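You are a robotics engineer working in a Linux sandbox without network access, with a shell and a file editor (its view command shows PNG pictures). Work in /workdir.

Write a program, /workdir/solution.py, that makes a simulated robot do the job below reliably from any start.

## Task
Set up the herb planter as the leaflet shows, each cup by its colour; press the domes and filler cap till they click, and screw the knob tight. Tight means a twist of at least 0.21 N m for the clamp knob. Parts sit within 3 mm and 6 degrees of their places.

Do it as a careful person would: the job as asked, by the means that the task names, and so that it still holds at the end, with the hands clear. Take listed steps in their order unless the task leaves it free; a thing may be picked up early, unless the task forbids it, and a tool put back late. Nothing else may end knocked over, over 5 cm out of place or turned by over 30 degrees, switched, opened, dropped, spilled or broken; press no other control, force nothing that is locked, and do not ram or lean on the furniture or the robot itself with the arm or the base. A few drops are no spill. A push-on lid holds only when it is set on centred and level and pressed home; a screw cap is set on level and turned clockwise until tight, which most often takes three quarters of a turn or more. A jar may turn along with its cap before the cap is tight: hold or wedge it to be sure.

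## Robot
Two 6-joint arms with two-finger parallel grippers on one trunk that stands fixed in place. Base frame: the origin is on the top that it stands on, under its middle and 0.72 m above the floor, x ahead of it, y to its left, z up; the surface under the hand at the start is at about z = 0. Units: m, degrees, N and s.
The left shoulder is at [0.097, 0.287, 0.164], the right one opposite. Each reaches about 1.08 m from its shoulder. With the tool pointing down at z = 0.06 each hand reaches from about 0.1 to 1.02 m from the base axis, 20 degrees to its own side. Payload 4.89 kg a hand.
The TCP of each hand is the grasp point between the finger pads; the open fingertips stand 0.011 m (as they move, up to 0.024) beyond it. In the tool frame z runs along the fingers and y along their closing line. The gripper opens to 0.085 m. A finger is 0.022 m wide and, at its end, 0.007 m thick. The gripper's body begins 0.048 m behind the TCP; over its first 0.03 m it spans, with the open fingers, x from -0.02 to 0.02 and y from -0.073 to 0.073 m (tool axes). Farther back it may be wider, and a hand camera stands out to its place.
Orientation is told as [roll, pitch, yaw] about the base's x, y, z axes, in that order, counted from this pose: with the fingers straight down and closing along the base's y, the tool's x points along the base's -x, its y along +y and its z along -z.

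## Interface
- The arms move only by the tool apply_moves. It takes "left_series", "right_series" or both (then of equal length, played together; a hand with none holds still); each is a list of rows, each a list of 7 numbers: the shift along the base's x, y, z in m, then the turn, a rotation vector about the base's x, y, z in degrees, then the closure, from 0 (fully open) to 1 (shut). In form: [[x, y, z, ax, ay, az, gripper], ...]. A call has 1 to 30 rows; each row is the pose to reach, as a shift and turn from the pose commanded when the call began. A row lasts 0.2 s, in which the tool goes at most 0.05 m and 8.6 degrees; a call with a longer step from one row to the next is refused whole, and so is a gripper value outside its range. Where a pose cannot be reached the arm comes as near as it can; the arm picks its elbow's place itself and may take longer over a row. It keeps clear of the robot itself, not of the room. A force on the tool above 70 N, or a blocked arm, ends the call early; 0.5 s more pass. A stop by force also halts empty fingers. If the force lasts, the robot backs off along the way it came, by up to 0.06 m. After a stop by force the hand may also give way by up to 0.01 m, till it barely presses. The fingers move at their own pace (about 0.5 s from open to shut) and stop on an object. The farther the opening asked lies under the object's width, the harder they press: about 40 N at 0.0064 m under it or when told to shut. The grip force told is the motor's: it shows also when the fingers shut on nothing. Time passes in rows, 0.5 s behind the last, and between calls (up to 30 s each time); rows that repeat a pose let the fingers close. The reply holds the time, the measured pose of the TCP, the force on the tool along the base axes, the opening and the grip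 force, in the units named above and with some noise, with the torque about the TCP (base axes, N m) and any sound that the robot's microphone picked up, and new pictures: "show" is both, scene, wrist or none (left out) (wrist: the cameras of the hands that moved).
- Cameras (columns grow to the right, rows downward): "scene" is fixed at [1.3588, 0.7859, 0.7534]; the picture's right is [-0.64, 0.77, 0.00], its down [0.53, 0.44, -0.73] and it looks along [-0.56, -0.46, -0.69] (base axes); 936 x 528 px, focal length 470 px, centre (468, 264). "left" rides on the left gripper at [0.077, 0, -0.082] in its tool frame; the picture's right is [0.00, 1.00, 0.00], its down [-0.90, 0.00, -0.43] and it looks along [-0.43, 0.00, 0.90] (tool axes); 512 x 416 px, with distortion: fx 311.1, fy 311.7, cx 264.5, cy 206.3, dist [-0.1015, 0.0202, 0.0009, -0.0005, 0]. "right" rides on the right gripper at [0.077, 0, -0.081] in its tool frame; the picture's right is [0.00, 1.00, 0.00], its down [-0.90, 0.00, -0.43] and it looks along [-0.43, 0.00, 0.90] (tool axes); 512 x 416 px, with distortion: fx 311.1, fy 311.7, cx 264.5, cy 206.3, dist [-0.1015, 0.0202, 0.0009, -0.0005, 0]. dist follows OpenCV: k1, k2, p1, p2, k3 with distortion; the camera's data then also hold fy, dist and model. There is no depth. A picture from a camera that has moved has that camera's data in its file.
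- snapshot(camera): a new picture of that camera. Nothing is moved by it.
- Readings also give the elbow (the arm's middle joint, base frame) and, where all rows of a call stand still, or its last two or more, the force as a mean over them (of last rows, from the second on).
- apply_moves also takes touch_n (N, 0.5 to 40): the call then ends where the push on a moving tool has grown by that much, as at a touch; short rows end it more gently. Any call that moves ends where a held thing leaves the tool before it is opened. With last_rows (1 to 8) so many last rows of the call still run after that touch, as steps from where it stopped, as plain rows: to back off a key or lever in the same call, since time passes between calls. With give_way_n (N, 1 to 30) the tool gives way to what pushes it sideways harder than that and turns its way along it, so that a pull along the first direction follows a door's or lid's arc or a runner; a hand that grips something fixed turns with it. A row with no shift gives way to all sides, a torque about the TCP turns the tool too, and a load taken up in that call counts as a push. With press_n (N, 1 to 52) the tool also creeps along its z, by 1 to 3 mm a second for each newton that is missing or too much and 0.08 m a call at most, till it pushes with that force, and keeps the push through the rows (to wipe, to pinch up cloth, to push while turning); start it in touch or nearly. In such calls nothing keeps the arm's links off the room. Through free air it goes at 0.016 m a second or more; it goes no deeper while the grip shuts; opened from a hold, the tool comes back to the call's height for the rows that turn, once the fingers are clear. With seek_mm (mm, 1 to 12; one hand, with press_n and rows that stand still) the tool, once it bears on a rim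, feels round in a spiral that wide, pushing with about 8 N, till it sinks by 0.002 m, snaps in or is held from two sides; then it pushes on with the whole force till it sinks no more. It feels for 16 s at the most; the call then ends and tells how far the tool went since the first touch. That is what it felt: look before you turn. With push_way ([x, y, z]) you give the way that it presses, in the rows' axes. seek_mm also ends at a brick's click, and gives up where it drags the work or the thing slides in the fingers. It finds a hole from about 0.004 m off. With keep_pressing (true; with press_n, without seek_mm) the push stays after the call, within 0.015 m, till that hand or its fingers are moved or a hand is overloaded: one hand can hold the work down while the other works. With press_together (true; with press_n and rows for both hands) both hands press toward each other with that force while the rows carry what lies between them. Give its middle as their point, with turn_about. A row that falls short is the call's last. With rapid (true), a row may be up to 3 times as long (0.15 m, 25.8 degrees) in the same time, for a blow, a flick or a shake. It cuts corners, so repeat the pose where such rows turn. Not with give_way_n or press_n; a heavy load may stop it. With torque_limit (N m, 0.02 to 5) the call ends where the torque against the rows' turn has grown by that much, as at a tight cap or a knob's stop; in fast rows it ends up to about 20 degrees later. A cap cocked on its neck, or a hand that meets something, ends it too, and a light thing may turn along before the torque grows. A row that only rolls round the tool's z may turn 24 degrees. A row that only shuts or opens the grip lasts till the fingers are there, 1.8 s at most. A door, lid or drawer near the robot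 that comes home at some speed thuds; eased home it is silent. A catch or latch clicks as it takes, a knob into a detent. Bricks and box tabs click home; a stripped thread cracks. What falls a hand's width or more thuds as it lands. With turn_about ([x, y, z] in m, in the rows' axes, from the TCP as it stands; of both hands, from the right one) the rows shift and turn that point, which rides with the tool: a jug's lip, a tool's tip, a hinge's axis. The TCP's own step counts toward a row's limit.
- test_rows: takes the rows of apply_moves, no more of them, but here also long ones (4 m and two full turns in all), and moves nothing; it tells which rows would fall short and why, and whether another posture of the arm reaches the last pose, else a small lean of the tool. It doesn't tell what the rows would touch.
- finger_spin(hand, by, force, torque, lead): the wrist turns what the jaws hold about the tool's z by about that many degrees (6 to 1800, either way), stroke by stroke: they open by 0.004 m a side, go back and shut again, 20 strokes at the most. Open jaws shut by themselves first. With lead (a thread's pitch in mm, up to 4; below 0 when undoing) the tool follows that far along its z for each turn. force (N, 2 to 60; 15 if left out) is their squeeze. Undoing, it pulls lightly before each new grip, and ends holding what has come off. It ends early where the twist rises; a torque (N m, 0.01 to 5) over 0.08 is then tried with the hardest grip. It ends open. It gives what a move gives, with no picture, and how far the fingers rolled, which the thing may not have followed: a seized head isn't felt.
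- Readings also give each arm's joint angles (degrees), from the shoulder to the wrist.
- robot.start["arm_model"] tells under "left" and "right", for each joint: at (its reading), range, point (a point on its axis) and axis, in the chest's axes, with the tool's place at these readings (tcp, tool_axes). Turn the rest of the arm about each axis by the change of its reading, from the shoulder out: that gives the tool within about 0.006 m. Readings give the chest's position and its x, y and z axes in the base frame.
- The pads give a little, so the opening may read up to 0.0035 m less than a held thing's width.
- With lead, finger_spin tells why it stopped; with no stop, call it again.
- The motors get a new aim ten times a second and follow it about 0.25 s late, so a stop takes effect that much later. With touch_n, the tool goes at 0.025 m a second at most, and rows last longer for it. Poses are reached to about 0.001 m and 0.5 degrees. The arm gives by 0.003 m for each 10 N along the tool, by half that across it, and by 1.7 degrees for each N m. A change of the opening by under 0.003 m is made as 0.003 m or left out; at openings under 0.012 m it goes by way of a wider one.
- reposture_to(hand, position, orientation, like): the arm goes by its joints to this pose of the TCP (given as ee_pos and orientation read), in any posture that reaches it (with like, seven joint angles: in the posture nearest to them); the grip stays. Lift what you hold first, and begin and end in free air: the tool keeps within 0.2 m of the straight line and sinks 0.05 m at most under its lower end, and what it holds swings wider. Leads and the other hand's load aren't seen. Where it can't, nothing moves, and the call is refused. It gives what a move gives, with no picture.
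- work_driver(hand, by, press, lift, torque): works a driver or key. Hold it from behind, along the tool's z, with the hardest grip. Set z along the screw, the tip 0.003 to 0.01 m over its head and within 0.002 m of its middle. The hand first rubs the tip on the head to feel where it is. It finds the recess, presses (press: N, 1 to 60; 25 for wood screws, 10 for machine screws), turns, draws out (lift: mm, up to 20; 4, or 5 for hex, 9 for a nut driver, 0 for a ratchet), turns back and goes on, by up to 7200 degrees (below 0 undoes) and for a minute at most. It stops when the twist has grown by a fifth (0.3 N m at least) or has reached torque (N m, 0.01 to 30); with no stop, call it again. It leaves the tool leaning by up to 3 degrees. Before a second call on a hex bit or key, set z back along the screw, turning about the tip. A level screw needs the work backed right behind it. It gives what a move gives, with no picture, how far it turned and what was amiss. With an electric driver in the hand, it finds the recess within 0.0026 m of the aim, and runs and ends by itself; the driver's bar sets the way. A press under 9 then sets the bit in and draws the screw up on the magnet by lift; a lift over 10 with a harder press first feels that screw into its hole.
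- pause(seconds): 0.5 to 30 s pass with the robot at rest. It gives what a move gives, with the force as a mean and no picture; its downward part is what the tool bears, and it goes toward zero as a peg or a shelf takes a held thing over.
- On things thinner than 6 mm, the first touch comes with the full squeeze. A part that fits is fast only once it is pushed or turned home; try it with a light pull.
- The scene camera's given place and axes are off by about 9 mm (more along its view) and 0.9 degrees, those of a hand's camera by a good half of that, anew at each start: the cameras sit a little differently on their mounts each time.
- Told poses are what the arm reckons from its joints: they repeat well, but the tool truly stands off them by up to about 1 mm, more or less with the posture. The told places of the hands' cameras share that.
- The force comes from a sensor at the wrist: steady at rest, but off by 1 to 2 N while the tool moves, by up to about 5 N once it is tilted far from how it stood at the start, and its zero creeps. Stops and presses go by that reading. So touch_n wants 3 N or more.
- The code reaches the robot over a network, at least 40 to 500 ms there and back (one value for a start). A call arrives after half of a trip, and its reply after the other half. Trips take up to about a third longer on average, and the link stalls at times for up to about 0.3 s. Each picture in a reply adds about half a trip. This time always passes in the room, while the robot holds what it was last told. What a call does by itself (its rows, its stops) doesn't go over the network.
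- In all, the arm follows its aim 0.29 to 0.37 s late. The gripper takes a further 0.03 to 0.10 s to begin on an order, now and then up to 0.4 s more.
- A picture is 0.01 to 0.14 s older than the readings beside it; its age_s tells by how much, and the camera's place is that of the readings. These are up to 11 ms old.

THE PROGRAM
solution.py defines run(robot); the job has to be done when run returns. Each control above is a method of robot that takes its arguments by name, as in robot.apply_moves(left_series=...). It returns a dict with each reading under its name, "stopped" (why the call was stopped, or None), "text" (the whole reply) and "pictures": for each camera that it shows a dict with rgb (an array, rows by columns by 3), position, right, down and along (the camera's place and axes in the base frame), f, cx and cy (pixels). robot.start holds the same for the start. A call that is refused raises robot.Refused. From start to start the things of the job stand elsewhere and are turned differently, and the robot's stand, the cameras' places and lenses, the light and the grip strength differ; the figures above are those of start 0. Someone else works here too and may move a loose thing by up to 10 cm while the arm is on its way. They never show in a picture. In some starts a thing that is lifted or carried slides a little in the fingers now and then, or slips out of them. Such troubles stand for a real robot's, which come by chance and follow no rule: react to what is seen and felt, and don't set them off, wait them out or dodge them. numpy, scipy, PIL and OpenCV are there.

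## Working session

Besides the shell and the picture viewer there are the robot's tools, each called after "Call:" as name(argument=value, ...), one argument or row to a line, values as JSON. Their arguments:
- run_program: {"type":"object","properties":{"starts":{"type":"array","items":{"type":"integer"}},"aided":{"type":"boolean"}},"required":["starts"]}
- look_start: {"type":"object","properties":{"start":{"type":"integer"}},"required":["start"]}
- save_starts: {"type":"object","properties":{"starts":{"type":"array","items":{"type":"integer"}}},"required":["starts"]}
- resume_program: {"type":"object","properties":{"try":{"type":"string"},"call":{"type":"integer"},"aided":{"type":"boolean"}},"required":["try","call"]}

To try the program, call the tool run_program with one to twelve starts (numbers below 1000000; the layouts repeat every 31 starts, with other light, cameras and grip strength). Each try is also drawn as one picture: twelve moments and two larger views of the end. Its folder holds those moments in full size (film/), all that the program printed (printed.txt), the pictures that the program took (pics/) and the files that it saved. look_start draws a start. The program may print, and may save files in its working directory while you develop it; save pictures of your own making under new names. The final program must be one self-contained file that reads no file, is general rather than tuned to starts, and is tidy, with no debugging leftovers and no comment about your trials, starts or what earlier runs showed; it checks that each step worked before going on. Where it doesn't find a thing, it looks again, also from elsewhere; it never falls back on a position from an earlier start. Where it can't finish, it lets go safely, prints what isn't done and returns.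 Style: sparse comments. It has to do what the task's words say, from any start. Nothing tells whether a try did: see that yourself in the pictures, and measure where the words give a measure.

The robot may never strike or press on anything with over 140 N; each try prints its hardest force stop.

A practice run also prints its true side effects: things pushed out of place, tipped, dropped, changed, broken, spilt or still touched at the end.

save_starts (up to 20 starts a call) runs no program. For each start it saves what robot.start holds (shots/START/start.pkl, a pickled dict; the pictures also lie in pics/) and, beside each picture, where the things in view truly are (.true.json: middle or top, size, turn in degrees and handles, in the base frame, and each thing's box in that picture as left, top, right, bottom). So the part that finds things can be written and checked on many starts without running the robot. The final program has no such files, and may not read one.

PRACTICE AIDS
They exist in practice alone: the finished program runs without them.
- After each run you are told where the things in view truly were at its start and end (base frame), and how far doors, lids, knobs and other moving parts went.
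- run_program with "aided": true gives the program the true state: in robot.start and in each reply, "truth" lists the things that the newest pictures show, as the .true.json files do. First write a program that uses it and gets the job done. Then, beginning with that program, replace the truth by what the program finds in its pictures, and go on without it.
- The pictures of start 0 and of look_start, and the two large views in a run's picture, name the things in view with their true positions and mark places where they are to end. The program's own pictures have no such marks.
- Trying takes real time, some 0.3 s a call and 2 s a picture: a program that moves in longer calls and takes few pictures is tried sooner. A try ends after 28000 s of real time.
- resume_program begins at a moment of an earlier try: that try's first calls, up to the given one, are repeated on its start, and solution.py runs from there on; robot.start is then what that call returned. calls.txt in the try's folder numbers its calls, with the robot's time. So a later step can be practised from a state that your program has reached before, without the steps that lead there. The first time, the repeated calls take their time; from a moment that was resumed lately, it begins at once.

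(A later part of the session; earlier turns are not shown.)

```bash
cd /workdir && wc -l src/*.py devrun.py && cat src/a_geo.py && cat devrun.py && cat build.sh
```

```text
   192 src/a_geo.py
   134 src/b_shape.py
   106 src/c_parts.py
    85 src/d_fit.py
   181 src/e_arm.py
    42 src/f_see.py
   456 src/g_find.py
   351 src/h_plan.py
   620 src/i_job.py
    75 devrun.py
  2242 total
"""Assembles the herb planter: pump, deck, cups, pellets, domes, stick, cap, post, lamp, knob."""
import contextlib
import heapq
import itertools
import re

import cv2
import numpy as np
from scipy import ndimage
from scipy.optimize import linprog
from scipy.spatial import ConvexHull
from scipy.spatial.transform import Rotation

MM = 0.001
X, Y, Z = np.eye(3)
DOWN = np.diag([-1.0, 1.0, -1.0])

# Hue and its half-width, then the ranges of saturation and log brightness, all relative to the table's grey.
TINTS = {"blue": (-133, 20, 0.14, 9, -9, 9), "purple": (-80, 28, 0.11, 9, -9, 9), "yellow": (47, 16, 0.28, 9, -9, 9),
         "orange": (16, 10, 0.32, 9, -9, 9), "red": (0, 8, 0.2, 9, -1.3, 9), "teal": (180, 22, 0.1, 9, -9, 9),
         "lime": (120, 22, 0.17, 9, -1.1, 9), "green": (115, 36, 0.05, 0.21, -9, 9),
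         "brown": (19, 10, 0.11, 0.33, -9, -0.25), "wood": (33, 13, 0.11, 0.28, -0.8, 9)}


# ---------------------------------------------------------------- geometry

def unit(v):
    v = np.asarray(v, float)
    return v / (np.linalg.norm(v) + 1e-12)


def turn(vector):
    return Rotation.from_rotvec(vector, degrees=True).as_matrix()


def turn_of(matrix):
    return Rotation.from_matrix(matrix).as_rotvec(degrees=True)


def about_z(degrees):
    return turn([0, 0, degrees])


def angle_between(a, b):
    return np.degrees(np.arccos(np.clip(unit(a) @ unit(b), -1, 1)))


def align(a, b):
    """The shortest rotation that takes direction a to b."""
    axis = np.cross(a, b)
    if np.linalg.norm(axis) < 1e-9:
        axis = np.cross(a, [0.36, 0.48, 0.8])
    return turn(unit(axis) * angle_between(a, b))


def heading(v):
    return np.degrees(np.arctan2(v[1], v[0]))


def wrap(degrees, period=360):
    return (degrees + period / 2) % period - period / 2


def spread(a, b):
    return np.linalg.norm((np.asarray(a) - b)[..., :2], axis=-1)


class Pose:
    def __init__(self, p=(0, 0, 0), R=np.eye(3)):
        self.p, self.R = np.array(p, float), np.array(R, float)

    def __matmul__(self, other):
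        return Pose(self.R @ other.p + self.p, self.R @ other.R)

    def __call__(self, points):
        return np.asarray(points, float) @ self.R.T + self.p

    def local(self, points):
        return (np.asarray(points, float) - self.p) @ self.R

    def shifted(self, d):
        return Pose(self.p + d, self.R)

    def nudged(self, step):
        return self @ Pose(step[:3], Rotation.from_rotvec(step[3:]).as_matrix())

    def toward(self, other, t):
        return Pose(self.p + t * (other.p - self.p), turn(t * turn_of(other.R @ self.R.T)) @ self.R)

    @property
    def inv(self):
        return Pose(-self.R.T @ self.p, self.R.T)

    @property
    def axis(self):
        return self.R[:, 2]

    @property
    def yaw(self):
        return heading(self.R[:, 0])

    @property
    def tilt(self):
        return angle_between(self.axis, Z)


class View:
    """A picture with its camera; `mount` corrects the camera's told pose, `grey` is the table's colour."""

    def __init__(self, picture, mount=None, grey=None):
        u, _, vt = np.linalg.svd(np.array([picture["right"], picture["down"], picture["along"]], float).T)
        self.told = Pose(picture["position"], u @ vt)
        self.pose, self.grey, self.tints = self.told @ (mount or Pose()), grey, {}
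        self.focal = np.array([picture["f"], picture.get("fy", picture["f"])], float)
        self.centre = np.array([picture["cx"], picture["cy"]], float)
        self.dist = np.array(picture.get("dist", np.zeros(5)), float)
        self.rgb = np.ascontiguousarray(np.asarray(picture["rgb"], np.uint8)[..., :3])
        self.smooth = cv2.GaussianBlur(self.rgb.astype(np.float32), (0, 0), 0.6)
        self.clear = np.pad(np.ones(np.array(self.rgb.shape[:2]) - 4, np.uint8), 2)

    def cover(self, mask, margin):
        self.clear[cv2.dilate(mask.astype(np.uint8), np.ones((2 * margin + 1,) * 2)) > 0] = 0

    def tint(self, name):
        """How well each pixel has the named colour, from 0 to 255."""
        if not self.tints:
            self.tints = tints(self.smooth, self.grey)
        return self.tints[name]

    def excess(self, name, inside, outside):
        """How much more of a colour some pixels have than others, from -1 to 1."""
        def more(tint):
            return sample(self.tint(tint), inside) / 255 - sample(self.tint(tint), outside) / 255

        if name == "black":
            return np.maximum(more(name), np.clip(-3.5 * more("light"), -1, 1) * sample(self.tint(name), inside) / 255)
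        return np.clip(10 * np.maximum(more("cool"), more("light")), -1, 1) if name == "glass" else more(name)

    def shows(self, points):
        return (sample(self.clear, self.project(points)) > 0) & (self.pose.local(points)[..., 2] > 0.03)

    def pixels(self, local):
        depth = np.maximum(local[..., 2], 1e-3)
        x, y = local[..., 0] / depth, local[..., 1] / depth
        k1, k2, p1, p2, k3 = self.dist
        r = np.minimum(x * x + y * y, 3.0)
        gain = 1 + r * (k1 + r * (k2 + r * k3))
        uv = np.stack([x * gain + 2 * p1 * x * y + p2 * (r + 2 * x * x),
                       y * gain + p1 * (r + 2 * y * y) + 2 * p2 * x * y], -1)
        return np.clip(uv * self.focal + self.centre, -3000, 3000)

    def project(self, points):
        return self.pixels(self.pose.local(points))

    def rays(self, uv):
        uv = np.asarray(uv, float)
        matrix = np.diag([*self.focal, 1.0])
        matrix[:2, 2] = self.centre
        flat = cv2.undistortPointsIter(uv.reshape(-1, 1, 2), matrix, self.dist, None, None, (3, 20, 1e-7))
        flat = flat.reshape(-1, 2)
        return (np.c_[flat, np.ones(len(flat))] @ self.pose.R.T).reshape(uv.shape[:-1] + (3,))


def sample(image, uv):
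    flat = np.asarray(uv, np.float32).reshape(-1, 2)
    n = len(flat)
    grid = np.zeros((n // 1024 + 1, 1024, 2), np.float32)
    grid.reshape(-1, 2)[:n] = flat
    out = cv2.remap(image, grid, None, cv2.INTER_LINEAR, borderValue=0)
    return out.reshape((-1,) + image.shape[2:])[:n].reshape(np.shape(uv)[:-1] + image.shape[2:])


def band(values, low, high, soft):
    return np.clip(np.minimum(values - low, high - values) / soft + 0.5, 0, 1)


def tints(rgb, grey):
    r, g, b = np.moveaxis((rgb + 4) / np.float32(grey), -1, 0)
    total = r + g + b
    x, y = (r - (g + b) / 2) / total, 0.866 * (g - b) / total
    hue, strength, light = np.degrees(np.arctan2(y, x)), np.hypot(x, y), np.log(total / 3)
    maps = {name: band(np.abs(wrap(hue - middle)), -99, half, 0.6 * half) * band(strength, low, high, 0.3 * low + 0.02)
            * band(light, dim, bright, 0.25) for name, (middle, half, low, high, dim, bright) in TINTS.items()}
    maps["table"] = band(strength, -1, 0.035, 0.02) * band(light, -0.55, 0.35, 0.2)
    maps["black"] = band(strength, -1, 0.12, 0.05) * band(light, -9, -0.5, 0.3)
    maps["white"] = band(strength, -1, 0.09, 0.04) * band(light, 0.3, 9, 0.2)
    maps["metal"] = band(strength, -1, 0.14, 0.05) * band(x, 0.02, 1, 0.02) * band(light, -0.3, 9, 0.3)
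    maps["glass"] = band(strength, -1, 0.09, 0.04) * band(y, -0.03, 0.032, 0.015) * np.maximum(
        band(x - 0.03 * light, -1, -0.02, 0.02) * band(light, -0.15, 9, 0.2), 0.8 * band(light, 0.25, 9, 0.25))
    maps["cool"], maps["light"] = np.clip((0.24 - x) / 0.4, 0, 1), np.clip(light / 4 + 0.6, 0, 1)
    maps["brown"] *= band(light + 0.07 * (hue - 21), -9, -0.3, 0.3)
    return {name: np.uint8(255 * m) for name, m in maps.items()}


import os, pickle, sys, time, traceback
np.set_printoptions(precision=1, suppress=True, linewidth=200)
JOB, LOG = None, open("log.txt", "a")
class Counted:
    def __init__(self, robot, n=0): self._r, self.n, self.t, self.last = robot, n, 0, None
    def __getattr__(self, name):
        f = getattr(self._r, name)
        if name in ("start", "Refused") or not callable(f): return f
        def g(**k):
            r = f(**k); self.n += 1; self.t = r.get("time_s", self.t)
            if name == "snapshot": self.last = r["pictures"][k["camera"]]
            if name == "snapshot" and JOB:
                os.makedirs("looks", exist_ok=True)
                pickle.dump(dict(pic=self.last, ee=JOB.hand.pose.p, R=JOB.hand.pose.R, w=JOB.hand.width, state=state(JOB)), open(f"looks/{self.n:03d}.pkl", "wb"))
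            heard = [l for l in r.get("text", "").splitlines() if l.startswith("heard")]
            if heard: note(*heard)
            return r
        return g
def note(*a):
    print(f"{JOB.robot.n} {JOB.robot.t:.0f}s" if JOB else "", *a, flush=True, file=LOG)
def pr(p): return p and (p.p, p.R)
def state(j):
    return dict(n=j.robot.n, mount=pr(j.mount), grey=j.grey, edges=j.world.edges, leaf=pr(j.leaflet_place), closure=j.hand.closure,
                things=[(t.name, t.pose.p, t.pose.R, t.score, t.home) for t in j.world.things], held=j.held and (j.world.things.index(j.held[0]), pr(j.held[1])))
def restore(j, s):
    j.mount, j.grey, j.world.edges, j.leaflet_place, j.hand.closure = Pose(*s["mount"]), s["grey"], s["edges"], s["leaf"] and Pose(*s["leaf"]), s["closure"]
    j.world.things = []
    for n, p, R, sc, home in s["things"]:
        t = Thing(SEATED_DECK if n == "deck" and home else KINDS[n], Pose(p, turn(turn_of(R))), sc); t.home = home; j.world.things.append(t)
real_run, real_init, real_do, real_survey = run, Job.__init__, Job.do, Job.survey
RESUME = None
ONLY = None
INJECT = {}
real_lower, real_aimed = Job.lower, Job.aimed
def injected(self, seat):
    rng = np.random.default_rng(self.robot.n); size = INJECT.get(seat.part, 0) if self.tries == 1 else 0
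    off = size * MM * about_z(rng.uniform(0, 360)) @ X; yaw = rng.choice([0, 0.15, -0.3]) * (seat.part == "deck" and size > 0)
    if size: note("inject", off / MM, yaw)
    self.aimed = lambda s: Pose(real_aimed(self, s).p + off, about_z(yaw) @ real_aimed(self, s).R)
    try: real_lower(self, seat)
    finally: del self.aimed
Job.lower = injected
def run(robot):
    global RESUME
    if robot.start.get("time_s", 0) > 1:
        RESUME = pickle.load(open(open("/workdir/resume.txt").read().strip(), "rb"))
        robot.start.setdefault("arm_model", pickle.load(open("/workdir/arm_model.pkl", "rb")))
    def init(self, r):
        global JOB
        real_init(self, r); JOB = self
    def do(self, seat, early=False):
        k = SEATS.index(seat)
        if RESUME and k < RESUME["k"] or ONLY and k not in ONLY: return True
        pickle.dump(dict(state(self), k=k), open(f"state{k}{'e' * early}.pkl", "wb")); note("==== STEP", 15.5 if early else k, seat.part, f"cpu {time.process_time():.0f}")
        return real_do(self, seat, early)
    Job.__init__, Job.do = init, do
    if RESUME: Job.survey = lambda self: restore(self, RESUME)
    try:
        real_run(Counted(robot, RESUME["n"] if RESUME else 0))
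    except Exception:
        traceback.print_exc(file=LOG); print("CRASH")
    note("END", f"cpu {time.process_time():.0f}")
real_screw = Job.screw
def probed(self):
    real_screw(self)
    start, centre, out = self.hand.pose, (self.hand.pose @ self.held[1]).p, []
    for k in range(12):
        here = self.hand.pose
        self.hand.follow([Pose(centre, about_z(-0.7)) @ Pose(-centre) @ here] * 3)
        out.append((round(float(wrap(self.hand.pose.yaw - start.yaw)), 1), float(self.hand.read("moment")[2])))
        if out[-1][1] > 0.27: break
    note("probe", out)
Job.screw = probed
#!/bin/bash
cd /workdir; cat src/*.py "$@" > solution.py
```

```bash
cd /workdir && cat src/i_job.py
```

```text
# ---------------------------------------------------------------- the job

STEPS = [[Seat("pump", "tank", at(*PUMP_SEAT), 11, drop=3, peek=(0, 0, 80), feel=5)],
         [Seat("deck", "tank", at(0, 0, DECK_SEAT), 10, peek=(0, 0, 116), feel=8)],
         [Seat(colour, "deck", at(*hole, DECK_THICK - 40.3), 40.3, 16, 4) for colour, hole in CUP_HOLES.items()],
         [Seat("pellet", colour, at(0, 0, 6.5), 50, 46, 12) for colour in CUP_HOLES],
         [Seat("dome", colour, at(0, 0, 49.5), 20, 8, clicks=True) for colour in CUP_HOLES],
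         [Seat("stick", "deck", at(*STICK_HOLE, DECK_THICK - 49.7), 49.7, 53, 8),
          Seat("cap", "deck", at(*FILLER_HOLE, DECK_THICK - 9.4), 9.4, 8, 1.5, clicks=True)],
         [Seat("post", "tank", at(*SOCKET), 40, drop=25, peek=(0, -38, 55), feel=4)],
         [Seat("lamp", "post", at(0, 0, 170), 30, drop=5, peek=(0, -45, 20))],
         [Seat("knob", "post", at(0, 0, 188), 12, drop=7.4, peek=(0, 0, 48))]]
SEATS = sum(STEPS, [])
# Bearing and radius from the shoulder, the hand's spin and its outward lean.
SURVEY = [(10, 0.58, 0, 0), (28, 0.67, 10, 6), (12, 0.76, 55, 0), (20, 0.82, 165, -30), (8, 0.86, 155, -25),
          (4, 0.70, 160, 15), (-14, 0.76, 105, 0), (-18, 0.58, 150, 20), (-45, 0.62, 120, 0), (-72, 0.45, 60, -10),
          (-52, 0.38, -20, -15), (-26, 0.50, 0, -15), (-12, 0.58, -70, -10), (-2, 0.78, -10, 0)]
PECKS = np.vstack([0 * X, circle(1.3, 0, n=5)[[0, 2, 4, 1, 3]], circle(2.5, 0, n=7)[[0, 3, 6, 2, 5, 1, 4]]])
LADEN_POST = at(*SOCKET) @ Pose(0.02 * Z, turn(0.72 * X)) @ Pose(-0.02 * Z)
TOUCH, THREAD, TIGHT = 5, 1.5, 0.29


class Mishap(Exception):
    """A step went wrong in a way that another try may mend."""


class NoWay(Mishap):
    """The arm finds no free way to do a step."""


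class Slip(Mishap):
    """The held thing has left the fingers."""


class Job:
    def __init__(self, robot):
        self.robot, self.hand = robot, Hand(robot, "left")
        self.world = World(self.hand.arm.base)
        self.planner = Planner(self.world, self.hand.arm)
        self.mount = self.grey = self.leaflet_place = None
        self.held = self.grip = self.part = self.tries = None
        self.detours = itertools.cycle(np.array([(6, -0.03, -25, 0), (-6, -0.02, 15, 0), (0, 0, 0, 0)]))

    # ------------------------------------------------------------ moving

    @property
    def span(self):
        return self.grip.width if self.held else self.hand.aperture

    def move(self, poses, touch=None, **options):
        """Plays poses; tells whether a touch ended them, and raises if anything else did."""
        stopped = self.hand.follow(poses, **options, **({"touch_n": touch} if touch else {}))
        if stopped: note("stopped", stopped[:110] if "as much as was asked" not in stopped else "touch")  # dev
        self.check_grip(stopped)
        if stopped and "blocked" in stopped:
            self.planner.blocked.append(self.hand.joints)
        if stopped and not (touch and "as much as was asked" in stopped):
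            raise Mishap("the hand was stopped")
        return bool(stopped)

    def check_grip(self, stopped=None):
        if self.held and ("left the tool" in (stopped or "") or not self.hand.holds(self.grip.width)):
            (thing, hold), self.held = self.held, None
            thing.pose, thing.score = self.hand.pose @ hold, 0
            raise Slip(f"the {thing.name} slipped out")

    def line(self, goal, step=0.02, rest=0, touch=None):
        return self.move(between(self.hand.pose, goal, step) + [goal] * rest, touch)

    def settle(self, goal, points=(0, 0, 0), within=0.4 * MM):
        """Corrects the pose till points that ride with the tool are where they should be."""
        for _ in range(4):
            self.line(goal, rest=1)
            here = self.hand.pose
            if spread(here(points), goal(points)).max() < within and np.linalg.norm(turn_of(here.R @ goal.R.T)) < 0.5:
                break

    def travel(self, goal):
        start = self.hand.pose

        def path(a, b):
            return self.planner.path(a, b, self.span, self.held, self.hand.joints)

        poses = path(start, goal)
        for bearing, radius in ((0, 0.7), (-15, 0.65), (-35, 0.55), (10, 0.7)):
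            if poses is None:
                spin = wrap(start.toward(goal, 0.5).yaw - 180 - bearing).clip(-150, 150)
                via = self.planner.aloft(bearing, radius, spin)
                legs = path(start, via), path(via, goal)
                poses = legs[0] + legs[1] if all(legs) else None
                note("via", bearing, poses is not None)  # dev
        if poses is None:
            raise NoWay()
        self.move(poses + [goal])

    # ------------------------------------------------------------ looking

    def picture(self):
        view = View(self.robot.snapshot(camera="left")["pictures"]["left"], self.mount, self.grey)
        view.cover(fingers(self.hand.width).silhouette(view, self.hand.pose), 4)
        if self.held:
            self.check_hold(view)
            view.cover(self.held[0].shape.silhouette(view, self.held[0].pose), 3)
        return view

    def look(self):
        view = self.picture()
        self.world.hide_leaflet(view)
        return view

    def go_to_see(self, point, distance, views=(), near=None, eyes=()):
        eyes = [view.pose.p for view in views] + list(eyes)
        near = self.hand.joints if near is None else near
        for share in (1, 1.2, 0.85, 1.45):
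            pose = self.planner.viewpoint(point, share * distance, self.span, near, eyes, self.held)
            if pose:
                return self.travel(pose)
        raise NoWay()

    def look_round(self, point, distance, count):
        views = []
        for _ in range(count):
            self.go_to_see(point, distance, views)
            views.append(self.look())
        return views

    def survey(self):
        """Clears the right arm away, looks over the whole table, calibrates the camera and finds everything."""
        hand, right, world = self.hand, Hand(self.robot, "right"), self.world
        self.line(Pose([*hand.pose.p[:2], 0.36], hand.pose.R), 0.04)
        raised = right.pose.shifted(0.05 * Z)
        right.follow(between(right.pose, raised) + between(raised, Pose(right.arm.base + [0.29, 0.02, 0.24], DOWN)))
        shots = []
        for goal in (self.planner.aloft(*place) for place in SURVEY):
            ends = hand.joints, hand.arm.inverse(goal.p, goal.R)[0]
            p, R, _, _ = hand.arm.forward(np.linspace(*ends, int(len(between(hand.pose, goal)) * 1.15) + 2))
            self.move([Pose(*pose) for pose in zip(p[1:], R[1:])] + [goal])
            shots.append((self.robot.snapshot(camera="left")["pictures"]["left"], hand.pose))

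        def seen():
            views = [View(picture, self.mount, self.grey) for picture, _ in shots]
            for view, (_, pose) in zip(views, shots):
                view.cover(fingers(FULL_OPENING).silhouette(view, pose), 4 if self.mount else 30)
            return views

        self.mount = calibrate(seen())
        self.grey = table_grey(seen())
        views = seen()
        world.map_table(views)
        world.complete(views, ["tank", "tray"])
        correction = Pose(world.height_error(views) * CAMERA.R[2])
        self.mount = self.mount @ correction
        for view in views:
            view.pose = view.pose @ correction
        world.things = [world.refine(thing.kind, thing.pose, views, [thing]) for thing in world.things]
        world.complete(views, KINDS)
        if not world.all("leaflet"):
            self.look_for("leaflet")
        for leaflet in world.all("leaflet"):
            if leaflet.score < 0.45:
                self.see_leaflet(leaflet)
        note("mount", self.mount.p / MM, [(t.name, round(float(t.score), 2)) for t in world.things if t.score < 0.5], len(world.things))  # dev

    def look_for(self, name, around=None):
        """Searches for a missing thing: first about a place, then over the whole table."""
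        world, kind, views = self.world, KINDS[name], []
        if around is not None:
            point = with_height(around[:2], world.ground(around[:2]))
            views = self.look_round(point, 0.4, 3)
            found = name == "post" and world.post_in_holder(views) or world.search(kind, views, point, 0.3)
            note("look_for", name, [(t.middle, t.score) for t in found])  # dev
            if found and found[0].score > 0.42:
                world.things += found
                return
        for goal in (self.planner.aloft(*place) for place in SURVEY + next(self.detours)):
            if self.planner.room(goal.p, goal.R, self.hand.aperture) > 0.01:
                self.travel(goal)
                views.append(self.look())
        self.check_large(views, with_height(world.centre, 0), 1)
        for thing in world.loose():
            if not world.track(thing, views) or thing.score < 0.5 and thing.name == name:
                world.things.remove(thing)
        world.complete(views, KINDS)

    def check_large(self, views, point, radius):
        """Follows the planter and the post, should they have been moved."""
        for thing in [self.world.anchor()] + [t for t in self.world.all("post") if not t.home]:
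            if thing and thing.shape.distance(thing.pose.local(point)) < radius and self.world.well_seen(thing, views):
                self.world.track(thing, views)

    def check_around(self, point):
        """Finds anew whatever lies about a place."""
        views = self.look_round(point, 0.36, 3)
        self.check_large(views, point, 0.25)
        for thing in self.world.loose():
            if spread(thing.middle, point) < 0.18 and self.world.well_seen(thing, views):
                self.world.track(thing, views)

    # ------------------------------------------------------------ picking up

    def choose(self, seat):
        """The loose part of this kind that is nearest to the arm."""
        def candidates():
            return [thing for thing in self.world.loose() if thing.name == seat.part]

        for lost in [thing for thing in candidates() if thing.score == 0]:
            self.world.things.remove(lost)
            self.look_for(lost.name, lost.middle)
        if not (candidates() and self.world.one("tank")):
            self.look_for(seat.part)
        if not (candidates() and self.world.one("tank")):
            raise Mishap(f"the {seat.part} or the tank isn't to be seen")
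        return min(candidates(), key=lambda thing: spread(thing.middle, self.world.base) + thing.failures)

    def sight(self, thing, views):
        """Takes another picture of a thing and fits it anew; returns the pictures that still hold."""
        before, views = thing.middle, views[-2:] + [self.look()]
        if not self.world.track(thing, views):
            thing.score = 0
            raise Mishap(f"the {thing.name} is gone")
        note("sight", thing.name, (thing.middle - before) / MM, f"tilt {thing.pose.tilt:.0f} score {thing.score:.2f}")  # dev
        return views if np.linalg.norm(thing.middle - before) < 0.012 else views[-1:]

    def pick(self, thing, seat):
        hand, planner = self.hand, self.planner
        grip = planner.grip(thing, seat, hand.joints)
        hover = grip and grip.tool @ Pose(-HOVER * Z)
        hand.aim_at(FULL_OPENING)
        hint = {"near": hand.arm.inverse(hover.p, hover.R)[0], "eyes": [hover(CAMERA.p)]} if grip else {}
        self.go_to_see(thing.middle, 0.3, **hint)
        views = self.sight(thing, [])
        self.check_large(views, thing.middle, 0.2)
        for _ in range(4):
            if not planner.can_do(thing, seat):
                raise NoWay()
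            grip = planner.grip(thing, seat, hand.joints)
            hover = grip.tool @ Pose(-HOVER * Z)
            if len(views) > 1 and np.linalg.norm(hover.p - hand.pose.p) < 0.03 and len(between(hand.pose, hover)) < 5:
                break
            hand.aim_at(max(grip.opening, 0.06))
            self.travel(hover)
            views = self.sight(thing, views)
        else:
            raise Mishap(f"the {thing.name} can't be made out")
        hand.aim_at(grip.opening)
        self.settle(hover, within=0.8 * MM)
        if self.line(grip.tool, 0.01, touch=TOUCH):
            if np.linalg.norm(hand.pose.p - grip.tool.p) > 0.004:
                self.line(hover, 0.012)
                thing.missed.append(grip.tool.R)
                self.check_around(thing.middle)
                raise Mishap(f"something is in the way of the {thing.name}")
        if np.linalg.norm(hand.pose.p - grip.tool.p) > 0.0012:
            self.line(grip.tool, rest=1, touch=TOUCH)
        hand.open_to(grip.width - 0.004 if thing.shape.clear else 0)
        note("grip", thing.name, f"tilt {angle_between(grip.tool.axis, -Z):.0f} direct {grip.direct} w {hand.width / MM:.1f}/{grip.width / MM:.1f}", (hand.pose.p - grip.tool.p) / MM, hand.read("force"), hand.read("gripper_force"))  # dev
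        if not (hand.holds(grip.width) and -0.006 < hand.width - grip.width < 0.002):
            thing.missed.append(grip.tool.R)
            if not hand.holds(0.004) and thing.score < 0.6:
                self.world.mirages.append(Thing(thing.kind, thing.pose))
                thing.score = 0
            raise Mishap(f"the {thing.name} isn't gripped well")
        self.grip, self.held = grip, (thing, grip.tool.inv @ thing.kind.plain(thing.pose))
        slid = hand.pose.local(grip.tool.p) * [1, 0, 1]
        self.held = thing, Pose(slid) @ self.held[1]
        if self.lift(LIFT * Z):
            raise Mishap(f"the {thing.name} is stuck")

    def lift(self, way):
        """Lifts the held thing; where it turns out to be fast in the planter, it is let go. Tells whether it was."""
        start, thing, tank = self.hand.pose, self.held[0], self.world.one("tank")
        near = tank.shape.distance(tank.pose.local(with_height(start.p[:2], 0.03))) < 0.02
        stuck = self.line(start.shifted(way), 0.012, touch=4 if near else None)
        if stuck:
            self.line(start)
            self.release()
        return stuck

    def check_hold(self, view):
        (thing, hold), tool = self.held, self.hand.pose
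        found = in_fingers(view, thing.kind, tool, tool @ hold, tool(self.grip.tool.local(self.grip.point)))
        thing.pose, thing.score, self.held = found.pose, found.score, (thing, tool.inv @ found.pose)

    # ------------------------------------------------------------ putting down

    def release(self):
        if self.held:
            (thing, hold), self.held = self.held, None
            thing.pose = self.hand.pose @ hold
        self.hand.open_to(self.grip.width + 0.009)
        here = self.hand.pose
        ways = [0.06 * unit(Z - share * here.axis) for share in (9, 1, 0)]
        rooms = [self.planner.room(here.p + way, here.R, self.hand.aperture)[0] for way in ways]
        self.line(here.shifted(ways[int(np.argmax(np.minimum(rooms, 0.002)))]), 0.012)

    def set_aside(self):
< truncated lines 299-329 >
...in one picture; tells whether that is where it was."""
        thing, hold = self.held
        found = self.world.fix_host(seat, [self.picture()])
        if angle_between(self.held[1].axis, hold.axis) > 8 or np.linalg.norm(self.held[1].p - hold.p) > 0.008:
            self.grip.direct = angle_between(self.held[1].axis, -Z) < seat.pitch + 10
            raise Mishap(f"the {thing.name} has slid in the fingers")
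        return found

    def insert(self, seat):
        thing, hold = self.held
        tool = self.planner.placing(thing, hold, self.grip.width, seat, self.hand.joints, -0.002)
        if tool is None:
            return self.set_aside()
        self.travel(tool.shifted(seat.depth * Z + self.planner.goal(seat).R @ seat.peek))
        if not self.aim(seat):
            self.back_off()
            self.world.track(self.world.anchor(), self.look_round(self.world.anchor().middle, 0.42, 2))
            raise Mishap("the planter isn't where it was")
        self.hand.sounds.clear()
        with contextlib.suppress(Slip):
            self.line(self.aimed(seat).shifted((seat.depth + 0.022) * Z))
            self.line(self.aimed(seat).shifted((seat.depth + 0.007) * Z), 0.005, rest=1, touch=TOUCH)
            if thing.name != "post":
                self.aim(seat)
            self.lower(seat)
            if thing.name == "knob":
                self.screw()
                thing.home = True
        self.release()
        if thing.name != "knob":
            self.confirm(thing, seat)

    def lower(self, seat):
        """Lowers the held part into its seat; where it meets the rim, it is lifted and tried a little to the side."""
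        hand, tool, height = self.hand, self.aimed(seat), seat.depth + 0.003
        corners = self.held[0].shape.corners
        for offset in PECKS:
            self.settle(tool.shifted(offset + height * Z), self.held[1](corners[corners[:, 2] < 0.002]))
            top = hand.pose
            depths = np.r_[np.arange(1, 25) * MM, np.arange(0.027, 0.08, 0.003)]
            self.move([top.shifted(-depth * Z) for depth in depths[depths < height + 0.003]], touch=3.5)
            left = self.height_left(seat)
            note("down", seat.part, f"left {left / MM:.1f}", ((hand.pose @ self.held[1]).p - self.planner.goal(seat).p)[:2] / MM, hand.read("force"), hand.read("moment") * 100, hand.read("gripper_force"))  # dev
            if seat.feel and left > seat.depth - 0.003 and not offset.any():
                self.check_grip(hand.follow([hand.pose] * 2, press_n=seat.feel, seek_mm=4))
                left = self.height_left(seat)
                note("seek", f"left {left / MM:.1f}", ((hand.pose @ self.held[1]).p - self.planner.goal(seat).p)[:2] / MM, hand.read("force"), hand.read("moment") * 100, hand.said)  # dev
            if left < seat.drop + 0.003:
                return
            height = left + 0.004
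            self.line(hand.pose.shifted(0.004 * Z))
        raise Mishap(f"the {seat.part} doesn't go in")

    def press_home(self, thing, seat):
        """Presses on top of a part with the shut fingers till it clicks; tells whether they met it."""
        hand, top = self.hand, thing.shape.corners[:, 2].max()
        tool = self.planner.placing(thing, Pose((top + fingertip(0)) * Z, DOWN).inv, 0, seat, hand.joints, -0.002)
        if tool is None:
            raise NoWay()
        hand.open_to(0)
        self.travel(tool.shifted(0.025 * Z))
        self.settle(tool.shifted(0.012 * Z), within=0.8 * MM)
        met = self.line(hand.pose.shifted(-0.017 * Z), 0.002, touch=4)
        note("top", f"left {(hand.pose.p - tool.p) / MM}", hand.read("force"))  # dev
        for force in (30, 42, 52):
            if met and not hand.clicked:
                self.move([hand.pose] * 8, press_n=force)
                note("press", force, f"left {(hand.pose.p - tool.p) / MM}", hand.said, hand.read("force"))  # dev
        self.line(hand.pose.shifted(0.04 * Z), 0.01)
        hand.aim_at(FULL_OPENING)
        return met

    def twist(self, **options):
        """Turns the knob slowly clockwise; tells whether that took the twist of a tight knob."""
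        start, centre = self.hand.pose, (self.hand.pose @ self.held[1]).p
        poses = [Pose(centre, about_z(-angle)) @ Pose(-centre) @ start for angle in np.linspace(0.5, 15, 30)]
        stopped = self.hand.follow(poses, torque_limit=TIGHT, **options)
        note("twist", options, f"{wrap(self.hand.pose.yaw - start.yaw):.1f}", self.hand.read("moment") * 100, self.hand.read("force"), stopped)  # dev
        return "torque grew" in (stopped or "")

    def screw(self):
        """Spins the knob down its thread and twists it tight; one that jams early is taken off again."""
        hand, turned = self.hand, 0
        for _ in range(8):
            reply = hand.call("finger_spin", hand="left", by=540, force=20, torque=TIGHT / 2, lead=THREAD)
            turned += reply["fingers rolled"]
            hand.open_to(0)
            note("spin", turned, f"left {self.height_left(SEATS[-1]) / MM:.1f} q {hand.joints[5]:.0f} w {hand.width / MM:.1f}", hand.read("moment") * 100, hand.read("force"), reply["stopped"])  # dev
            self.check_grip()
            if reply["stopped"] and (self.twist() or abs(hand.read("moment")[2]) > TIGHT / 2 and self.regrip_and_twist()):
                if turned > 1500:
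                    return
                break
            if turned > 2900:
                break
        reply = hand.call("finger_spin", hand="left", by=-1800, force=20, lead=-THREAD)
        note("undo", hand.said)  # dev
        raise Mishap("the knob doesn't run on its thread")

    def regrip_and_twist(self):
        """Twists again while pressing down, which keeps the planter from turning along."""
        self.hand.open_to(self.grip.width + 0.009)
        self.hand.open_to(0)
        return self.twist(press_n=25)

    def shows_seated(self, thing, seat, views):
        """Whether the pictures show a part on its seat; it is then taken to be there."""
        goal, before = self.planner.goal(seat), thing.pose
        thing.pose = Pose(goal.p, max((goal.R @ spin for spin in thing.kind.spins),
                                      key=lambda R: np.trace(R.T @ before.R)))
        pose, score = self.world.refit(thing, views, [1.5, 1.5, 1.5, 2, 2, 2 * bool(thing.kind.period)])
        distance, angle = apart(thing.kind, pose, thing.pose)
        note("confirm", thing.name, (pose(thing.shape.middle) - thing.middle) / MM, f"tilt {pose.tilt:.1f} yaw {wrap(pose.yaw - thing.pose.yaw):.1f} {score:.2f}")  # dev
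        seated = score > 0.3 and distance < (0.008 if "post" in (seat.part, seat.host) else 0.003) and angle < 6
        thing.pose = goal if seated else before
        return seated

    def confirm(self, thing, seat):
        """Checks that a part has stayed on its seat, and presses it home if it has to click."""
        views = [self.picture()]
        if not self.shows_seated(thing, seat, views) and not self.hand.clicked:
            self.hand.aim_at(FULL_OPENING)
            views = self.look_round(thing.middle, 0.26, 2)
            self.world.fix_host(seat, views)
            if not self.shows_seated(thing, seat, views):
                thing.score *= self.world.track(thing, views)
                raise Mishap(f"the {thing.name} isn't on its seat")
        if seat.clicks and not self.hand.clicked:
            thing.score *= self.press_home(thing, seat)
            if not self.hand.clicked:
                raise Mishap(f"the {thing.name} doesn't click")
        thing.home = True
        if thing.name == "deck":
            thing.kind = SEATED_DECK
        if thing.name == "lamp":  # Its weight tips the post to the end of its play.
            self.world.one("post").pose = self.world.one("tank").pose @ LADEN_POST
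            thing.pose = self.planner.goal(seat)

    # ------------------------------------------------------------ the leaflet

    def shift_leaflet(self, leaflet, goal):
        """Pinches the leaflet's top edge and carries it, just off the table, to a pose."""
        hand = self.hand
        self.see_leaflet(leaflet)
        grip = self.planner.leaflet_grip(leaflet, goal)
        if grip is None:
            raise Mishap("the leaflet is out of reach")
        hand.aim_at(0.035)
        self.travel(leaflet.pose @ grip @ Pose(-LIFT * Z))
        if self.line(leaflet.pose @ grip, 0.01, touch=3):
            raise Mishap("the leaflet isn't where it was seen")
        hand.open_to(0)
        note("leaflet grip", hand.width, hand.read("force"), hand.read("moment"))  # dev
        if hand.width > 0.001:
            motion = goal @ leaflet.pose.inv
            start = hand.pose
            end, up = motion @ start, 0.006 * Z
            self.move(between(start, start.shifted(up)) + between(start.shifted(up), end.shifted(up), 0.008))
            note("leaflet carried", hand.width, hand.read("force"), hand.read("moment"))  # dev
            self.line(end, rest=1)
            leaflet.pose = goal
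        hand.open_to(0.035)
        self.line(hand.pose @ Pose(-LIFT * Z), 0.012)
        self.see_leaflet(leaflet)

    def see_leaflet(self, leaflet):
        views = []
        self.hand.aim_at(FULL_OPENING)
        for _ in range(2):
            self.go_to_see(leaflet.pose([0, 0.03, 0.14]), 0.38, views)
            views.append(self.picture())
        before = leaflet.pose  # dev
        found = self.world.track(leaflet, views)
        note("leaflet", found, (leaflet.pose.p - before.p) / MM, leaflet.pose.yaw - before.yaw, leaflet.score)  # dev

    def move_leaflet(self, leaflet, goals):
        """Brings the leaflet to the first goal in reach; where it stands too near the shoulder, that may brush it."""
        planner, self.leaflet_place = self.planner, self.leaflet_place or leaflet.pose
        for margin, goal in itertools.product((0, -0.008, -0.016), goals):
            planner.leaflet_margin = margin
            if planner.leaflet_grip(leaflet, goal):
                note("move_leaflet", margin, leaflet.pose.local(goal.p) / MM)  # dev
                self.shift_leaflet(leaflet, goal)
                planner.leaflet_margin = 0
                return
        planner.leaflet_margin = -0.008

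    def restore_leaflet(self):
        leaflet, place = self.world.one("leaflet"), self.leaflet_place
        for limit in (0.03, 0.039, 0.042) if place else ():
            distance, angle = apart(leaflet.kind, leaflet.pose, place)
            note("restore", f"{distance / MM:.0f} {angle:.1f}")  # dev
            if distance < limit and angle < 12:
                return
            ways = [0 * X] + [far * unit(d) for far in (0.012, 0.024) for d in (Y, Y + X, X, Y - X)]
            goals = [place @ Pose(way) for way in ways]
            self.move_leaflet(leaflet, [goal for goal in goals if self.planner.leaflet_fits(leaflet, goal)])

    # ------------------------------------------------------------ the steps

    def make_way(self, seat):
        """Moves the leaflet or a loose part away, where that bars the part that is to come next."""
        seats = {other.part: other for other in SEATS[::-1] + [seat]}
        obstacle = self.planner.obstacle(self.part, seat)
        note("make_way", obstacle and obstacle.name)  # dev
        if obstacle and obstacle.name == "leaflet":
            jobs = [(thing, seats[thing.name]) for thing in self.world.loose()]
            self.move_leaflet(obstacle, self.planner.leaflet_goals(obstacle, jobs))
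        elif obstacle:
            self.pick(obstacle, seats[obstacle.name])
            self.set_aside()

    def back_off(self):
        """Lifts the hand out of whatever it has met."""
        if not self.held and self.hand.read("gripper_force") > 1:
            self.hand.open_to(min(self.hand.width + 0.016, FULL_OPENING))
        here = self.hand.pose
        ways = [0.05 * Z, -0.05 * here.axis] if self.held else [-0.05 * here.axis, 0.05 * Z]
        for way in ways:
            if not np.isnan(self.hand.arm.inverse(here.p + way, here.R)).any():
                return self.lift(way) if self.held else self.line(here.shifted(way), 0.012)

    def attempt(self, action, *arguments):
        """Runs an action; returns the mishap that ended it, if one did."""
        try:
            action(*arguments)
        except Exception as mishap:  # Also a refused call or a fit that breaks down: the next try starts afresh.
            note("MISHAP", action.__name__, type(mishap).__name__, mishap, "" if isinstance(mishap, Mishap) else traceback.format_exc())  # dev
            return mishap
        return None

    def advance(self, seat, early):
        """Takes a part one move on: to its seat or, if it is too early or the hold is poor, to a better place."""
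        if not self.held:
            self.part, self.tries = self.choose(seat), 0
            self.pick(self.part, seat)
        self.tries += 1
        if self.held[0] is self.part and self.grip.direct and self.tries <= 3 and not early:
            self.insert(seat)
        else:
            self.set_aside()

    def do(self, seat, early=False):
        """Brings one part home or, early, within easy reach; tells whether that worked."""
        self.part = None
        for _ in range(4 if early else 9):
            if early and not self.held and self.planner.handy(seat):
                return True
            mishap = self.attempt(self.advance, seat, early)
            if self.part and self.part.home:
                return True
            if mishap:
                if self.part:
                    self.part.failures += 1
                self.attempt(self.back_off)
                if isinstance(mishap, NoWay) and self.part and not self.held:
                    self.attempt(self.make_way, seat)
        self.let_go()
        return False

    def let_go(self):
        for _ in range(3):
            if self.held:
                self.attempt(self.set_aside)
        if self.held:
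            self.attempt(self.line, self.hand.pose.shifted(-self.hand.pose.p[2] * Z), 0.005, 0, TOUCH)
            self.attempt(self.release)

    def finish(self):
        """Puts the leaflet back and lifts the hand clear."""
        for _ in range(3):
            if not self.attempt(self.restore_leaflet):
                break
            self.attempt(self.back_off)
        self.attempt(self.travel, self.planner.aloft(-15, 0.5))


def run(robot):
    job, left = Job(robot), list(SEATS)
    if job.attempt(job.survey) and job.attempt(job.survey):
        return print("Nothing is done: the table can't be made out.")
    for step in STEPS:
        if step[0].part == "post":
            for seat in SEATS[:-3:-1]:
                job.do(seat, early=True)
        for seat in 2 * step:
            if seat in left and job.do(seat):
                left.remove(seat)
        if set(step) & set(left):
            break
    job.finish()
    print("Not done: " + ", ".join(seat.part for seat in left) if left else "Done.")
```

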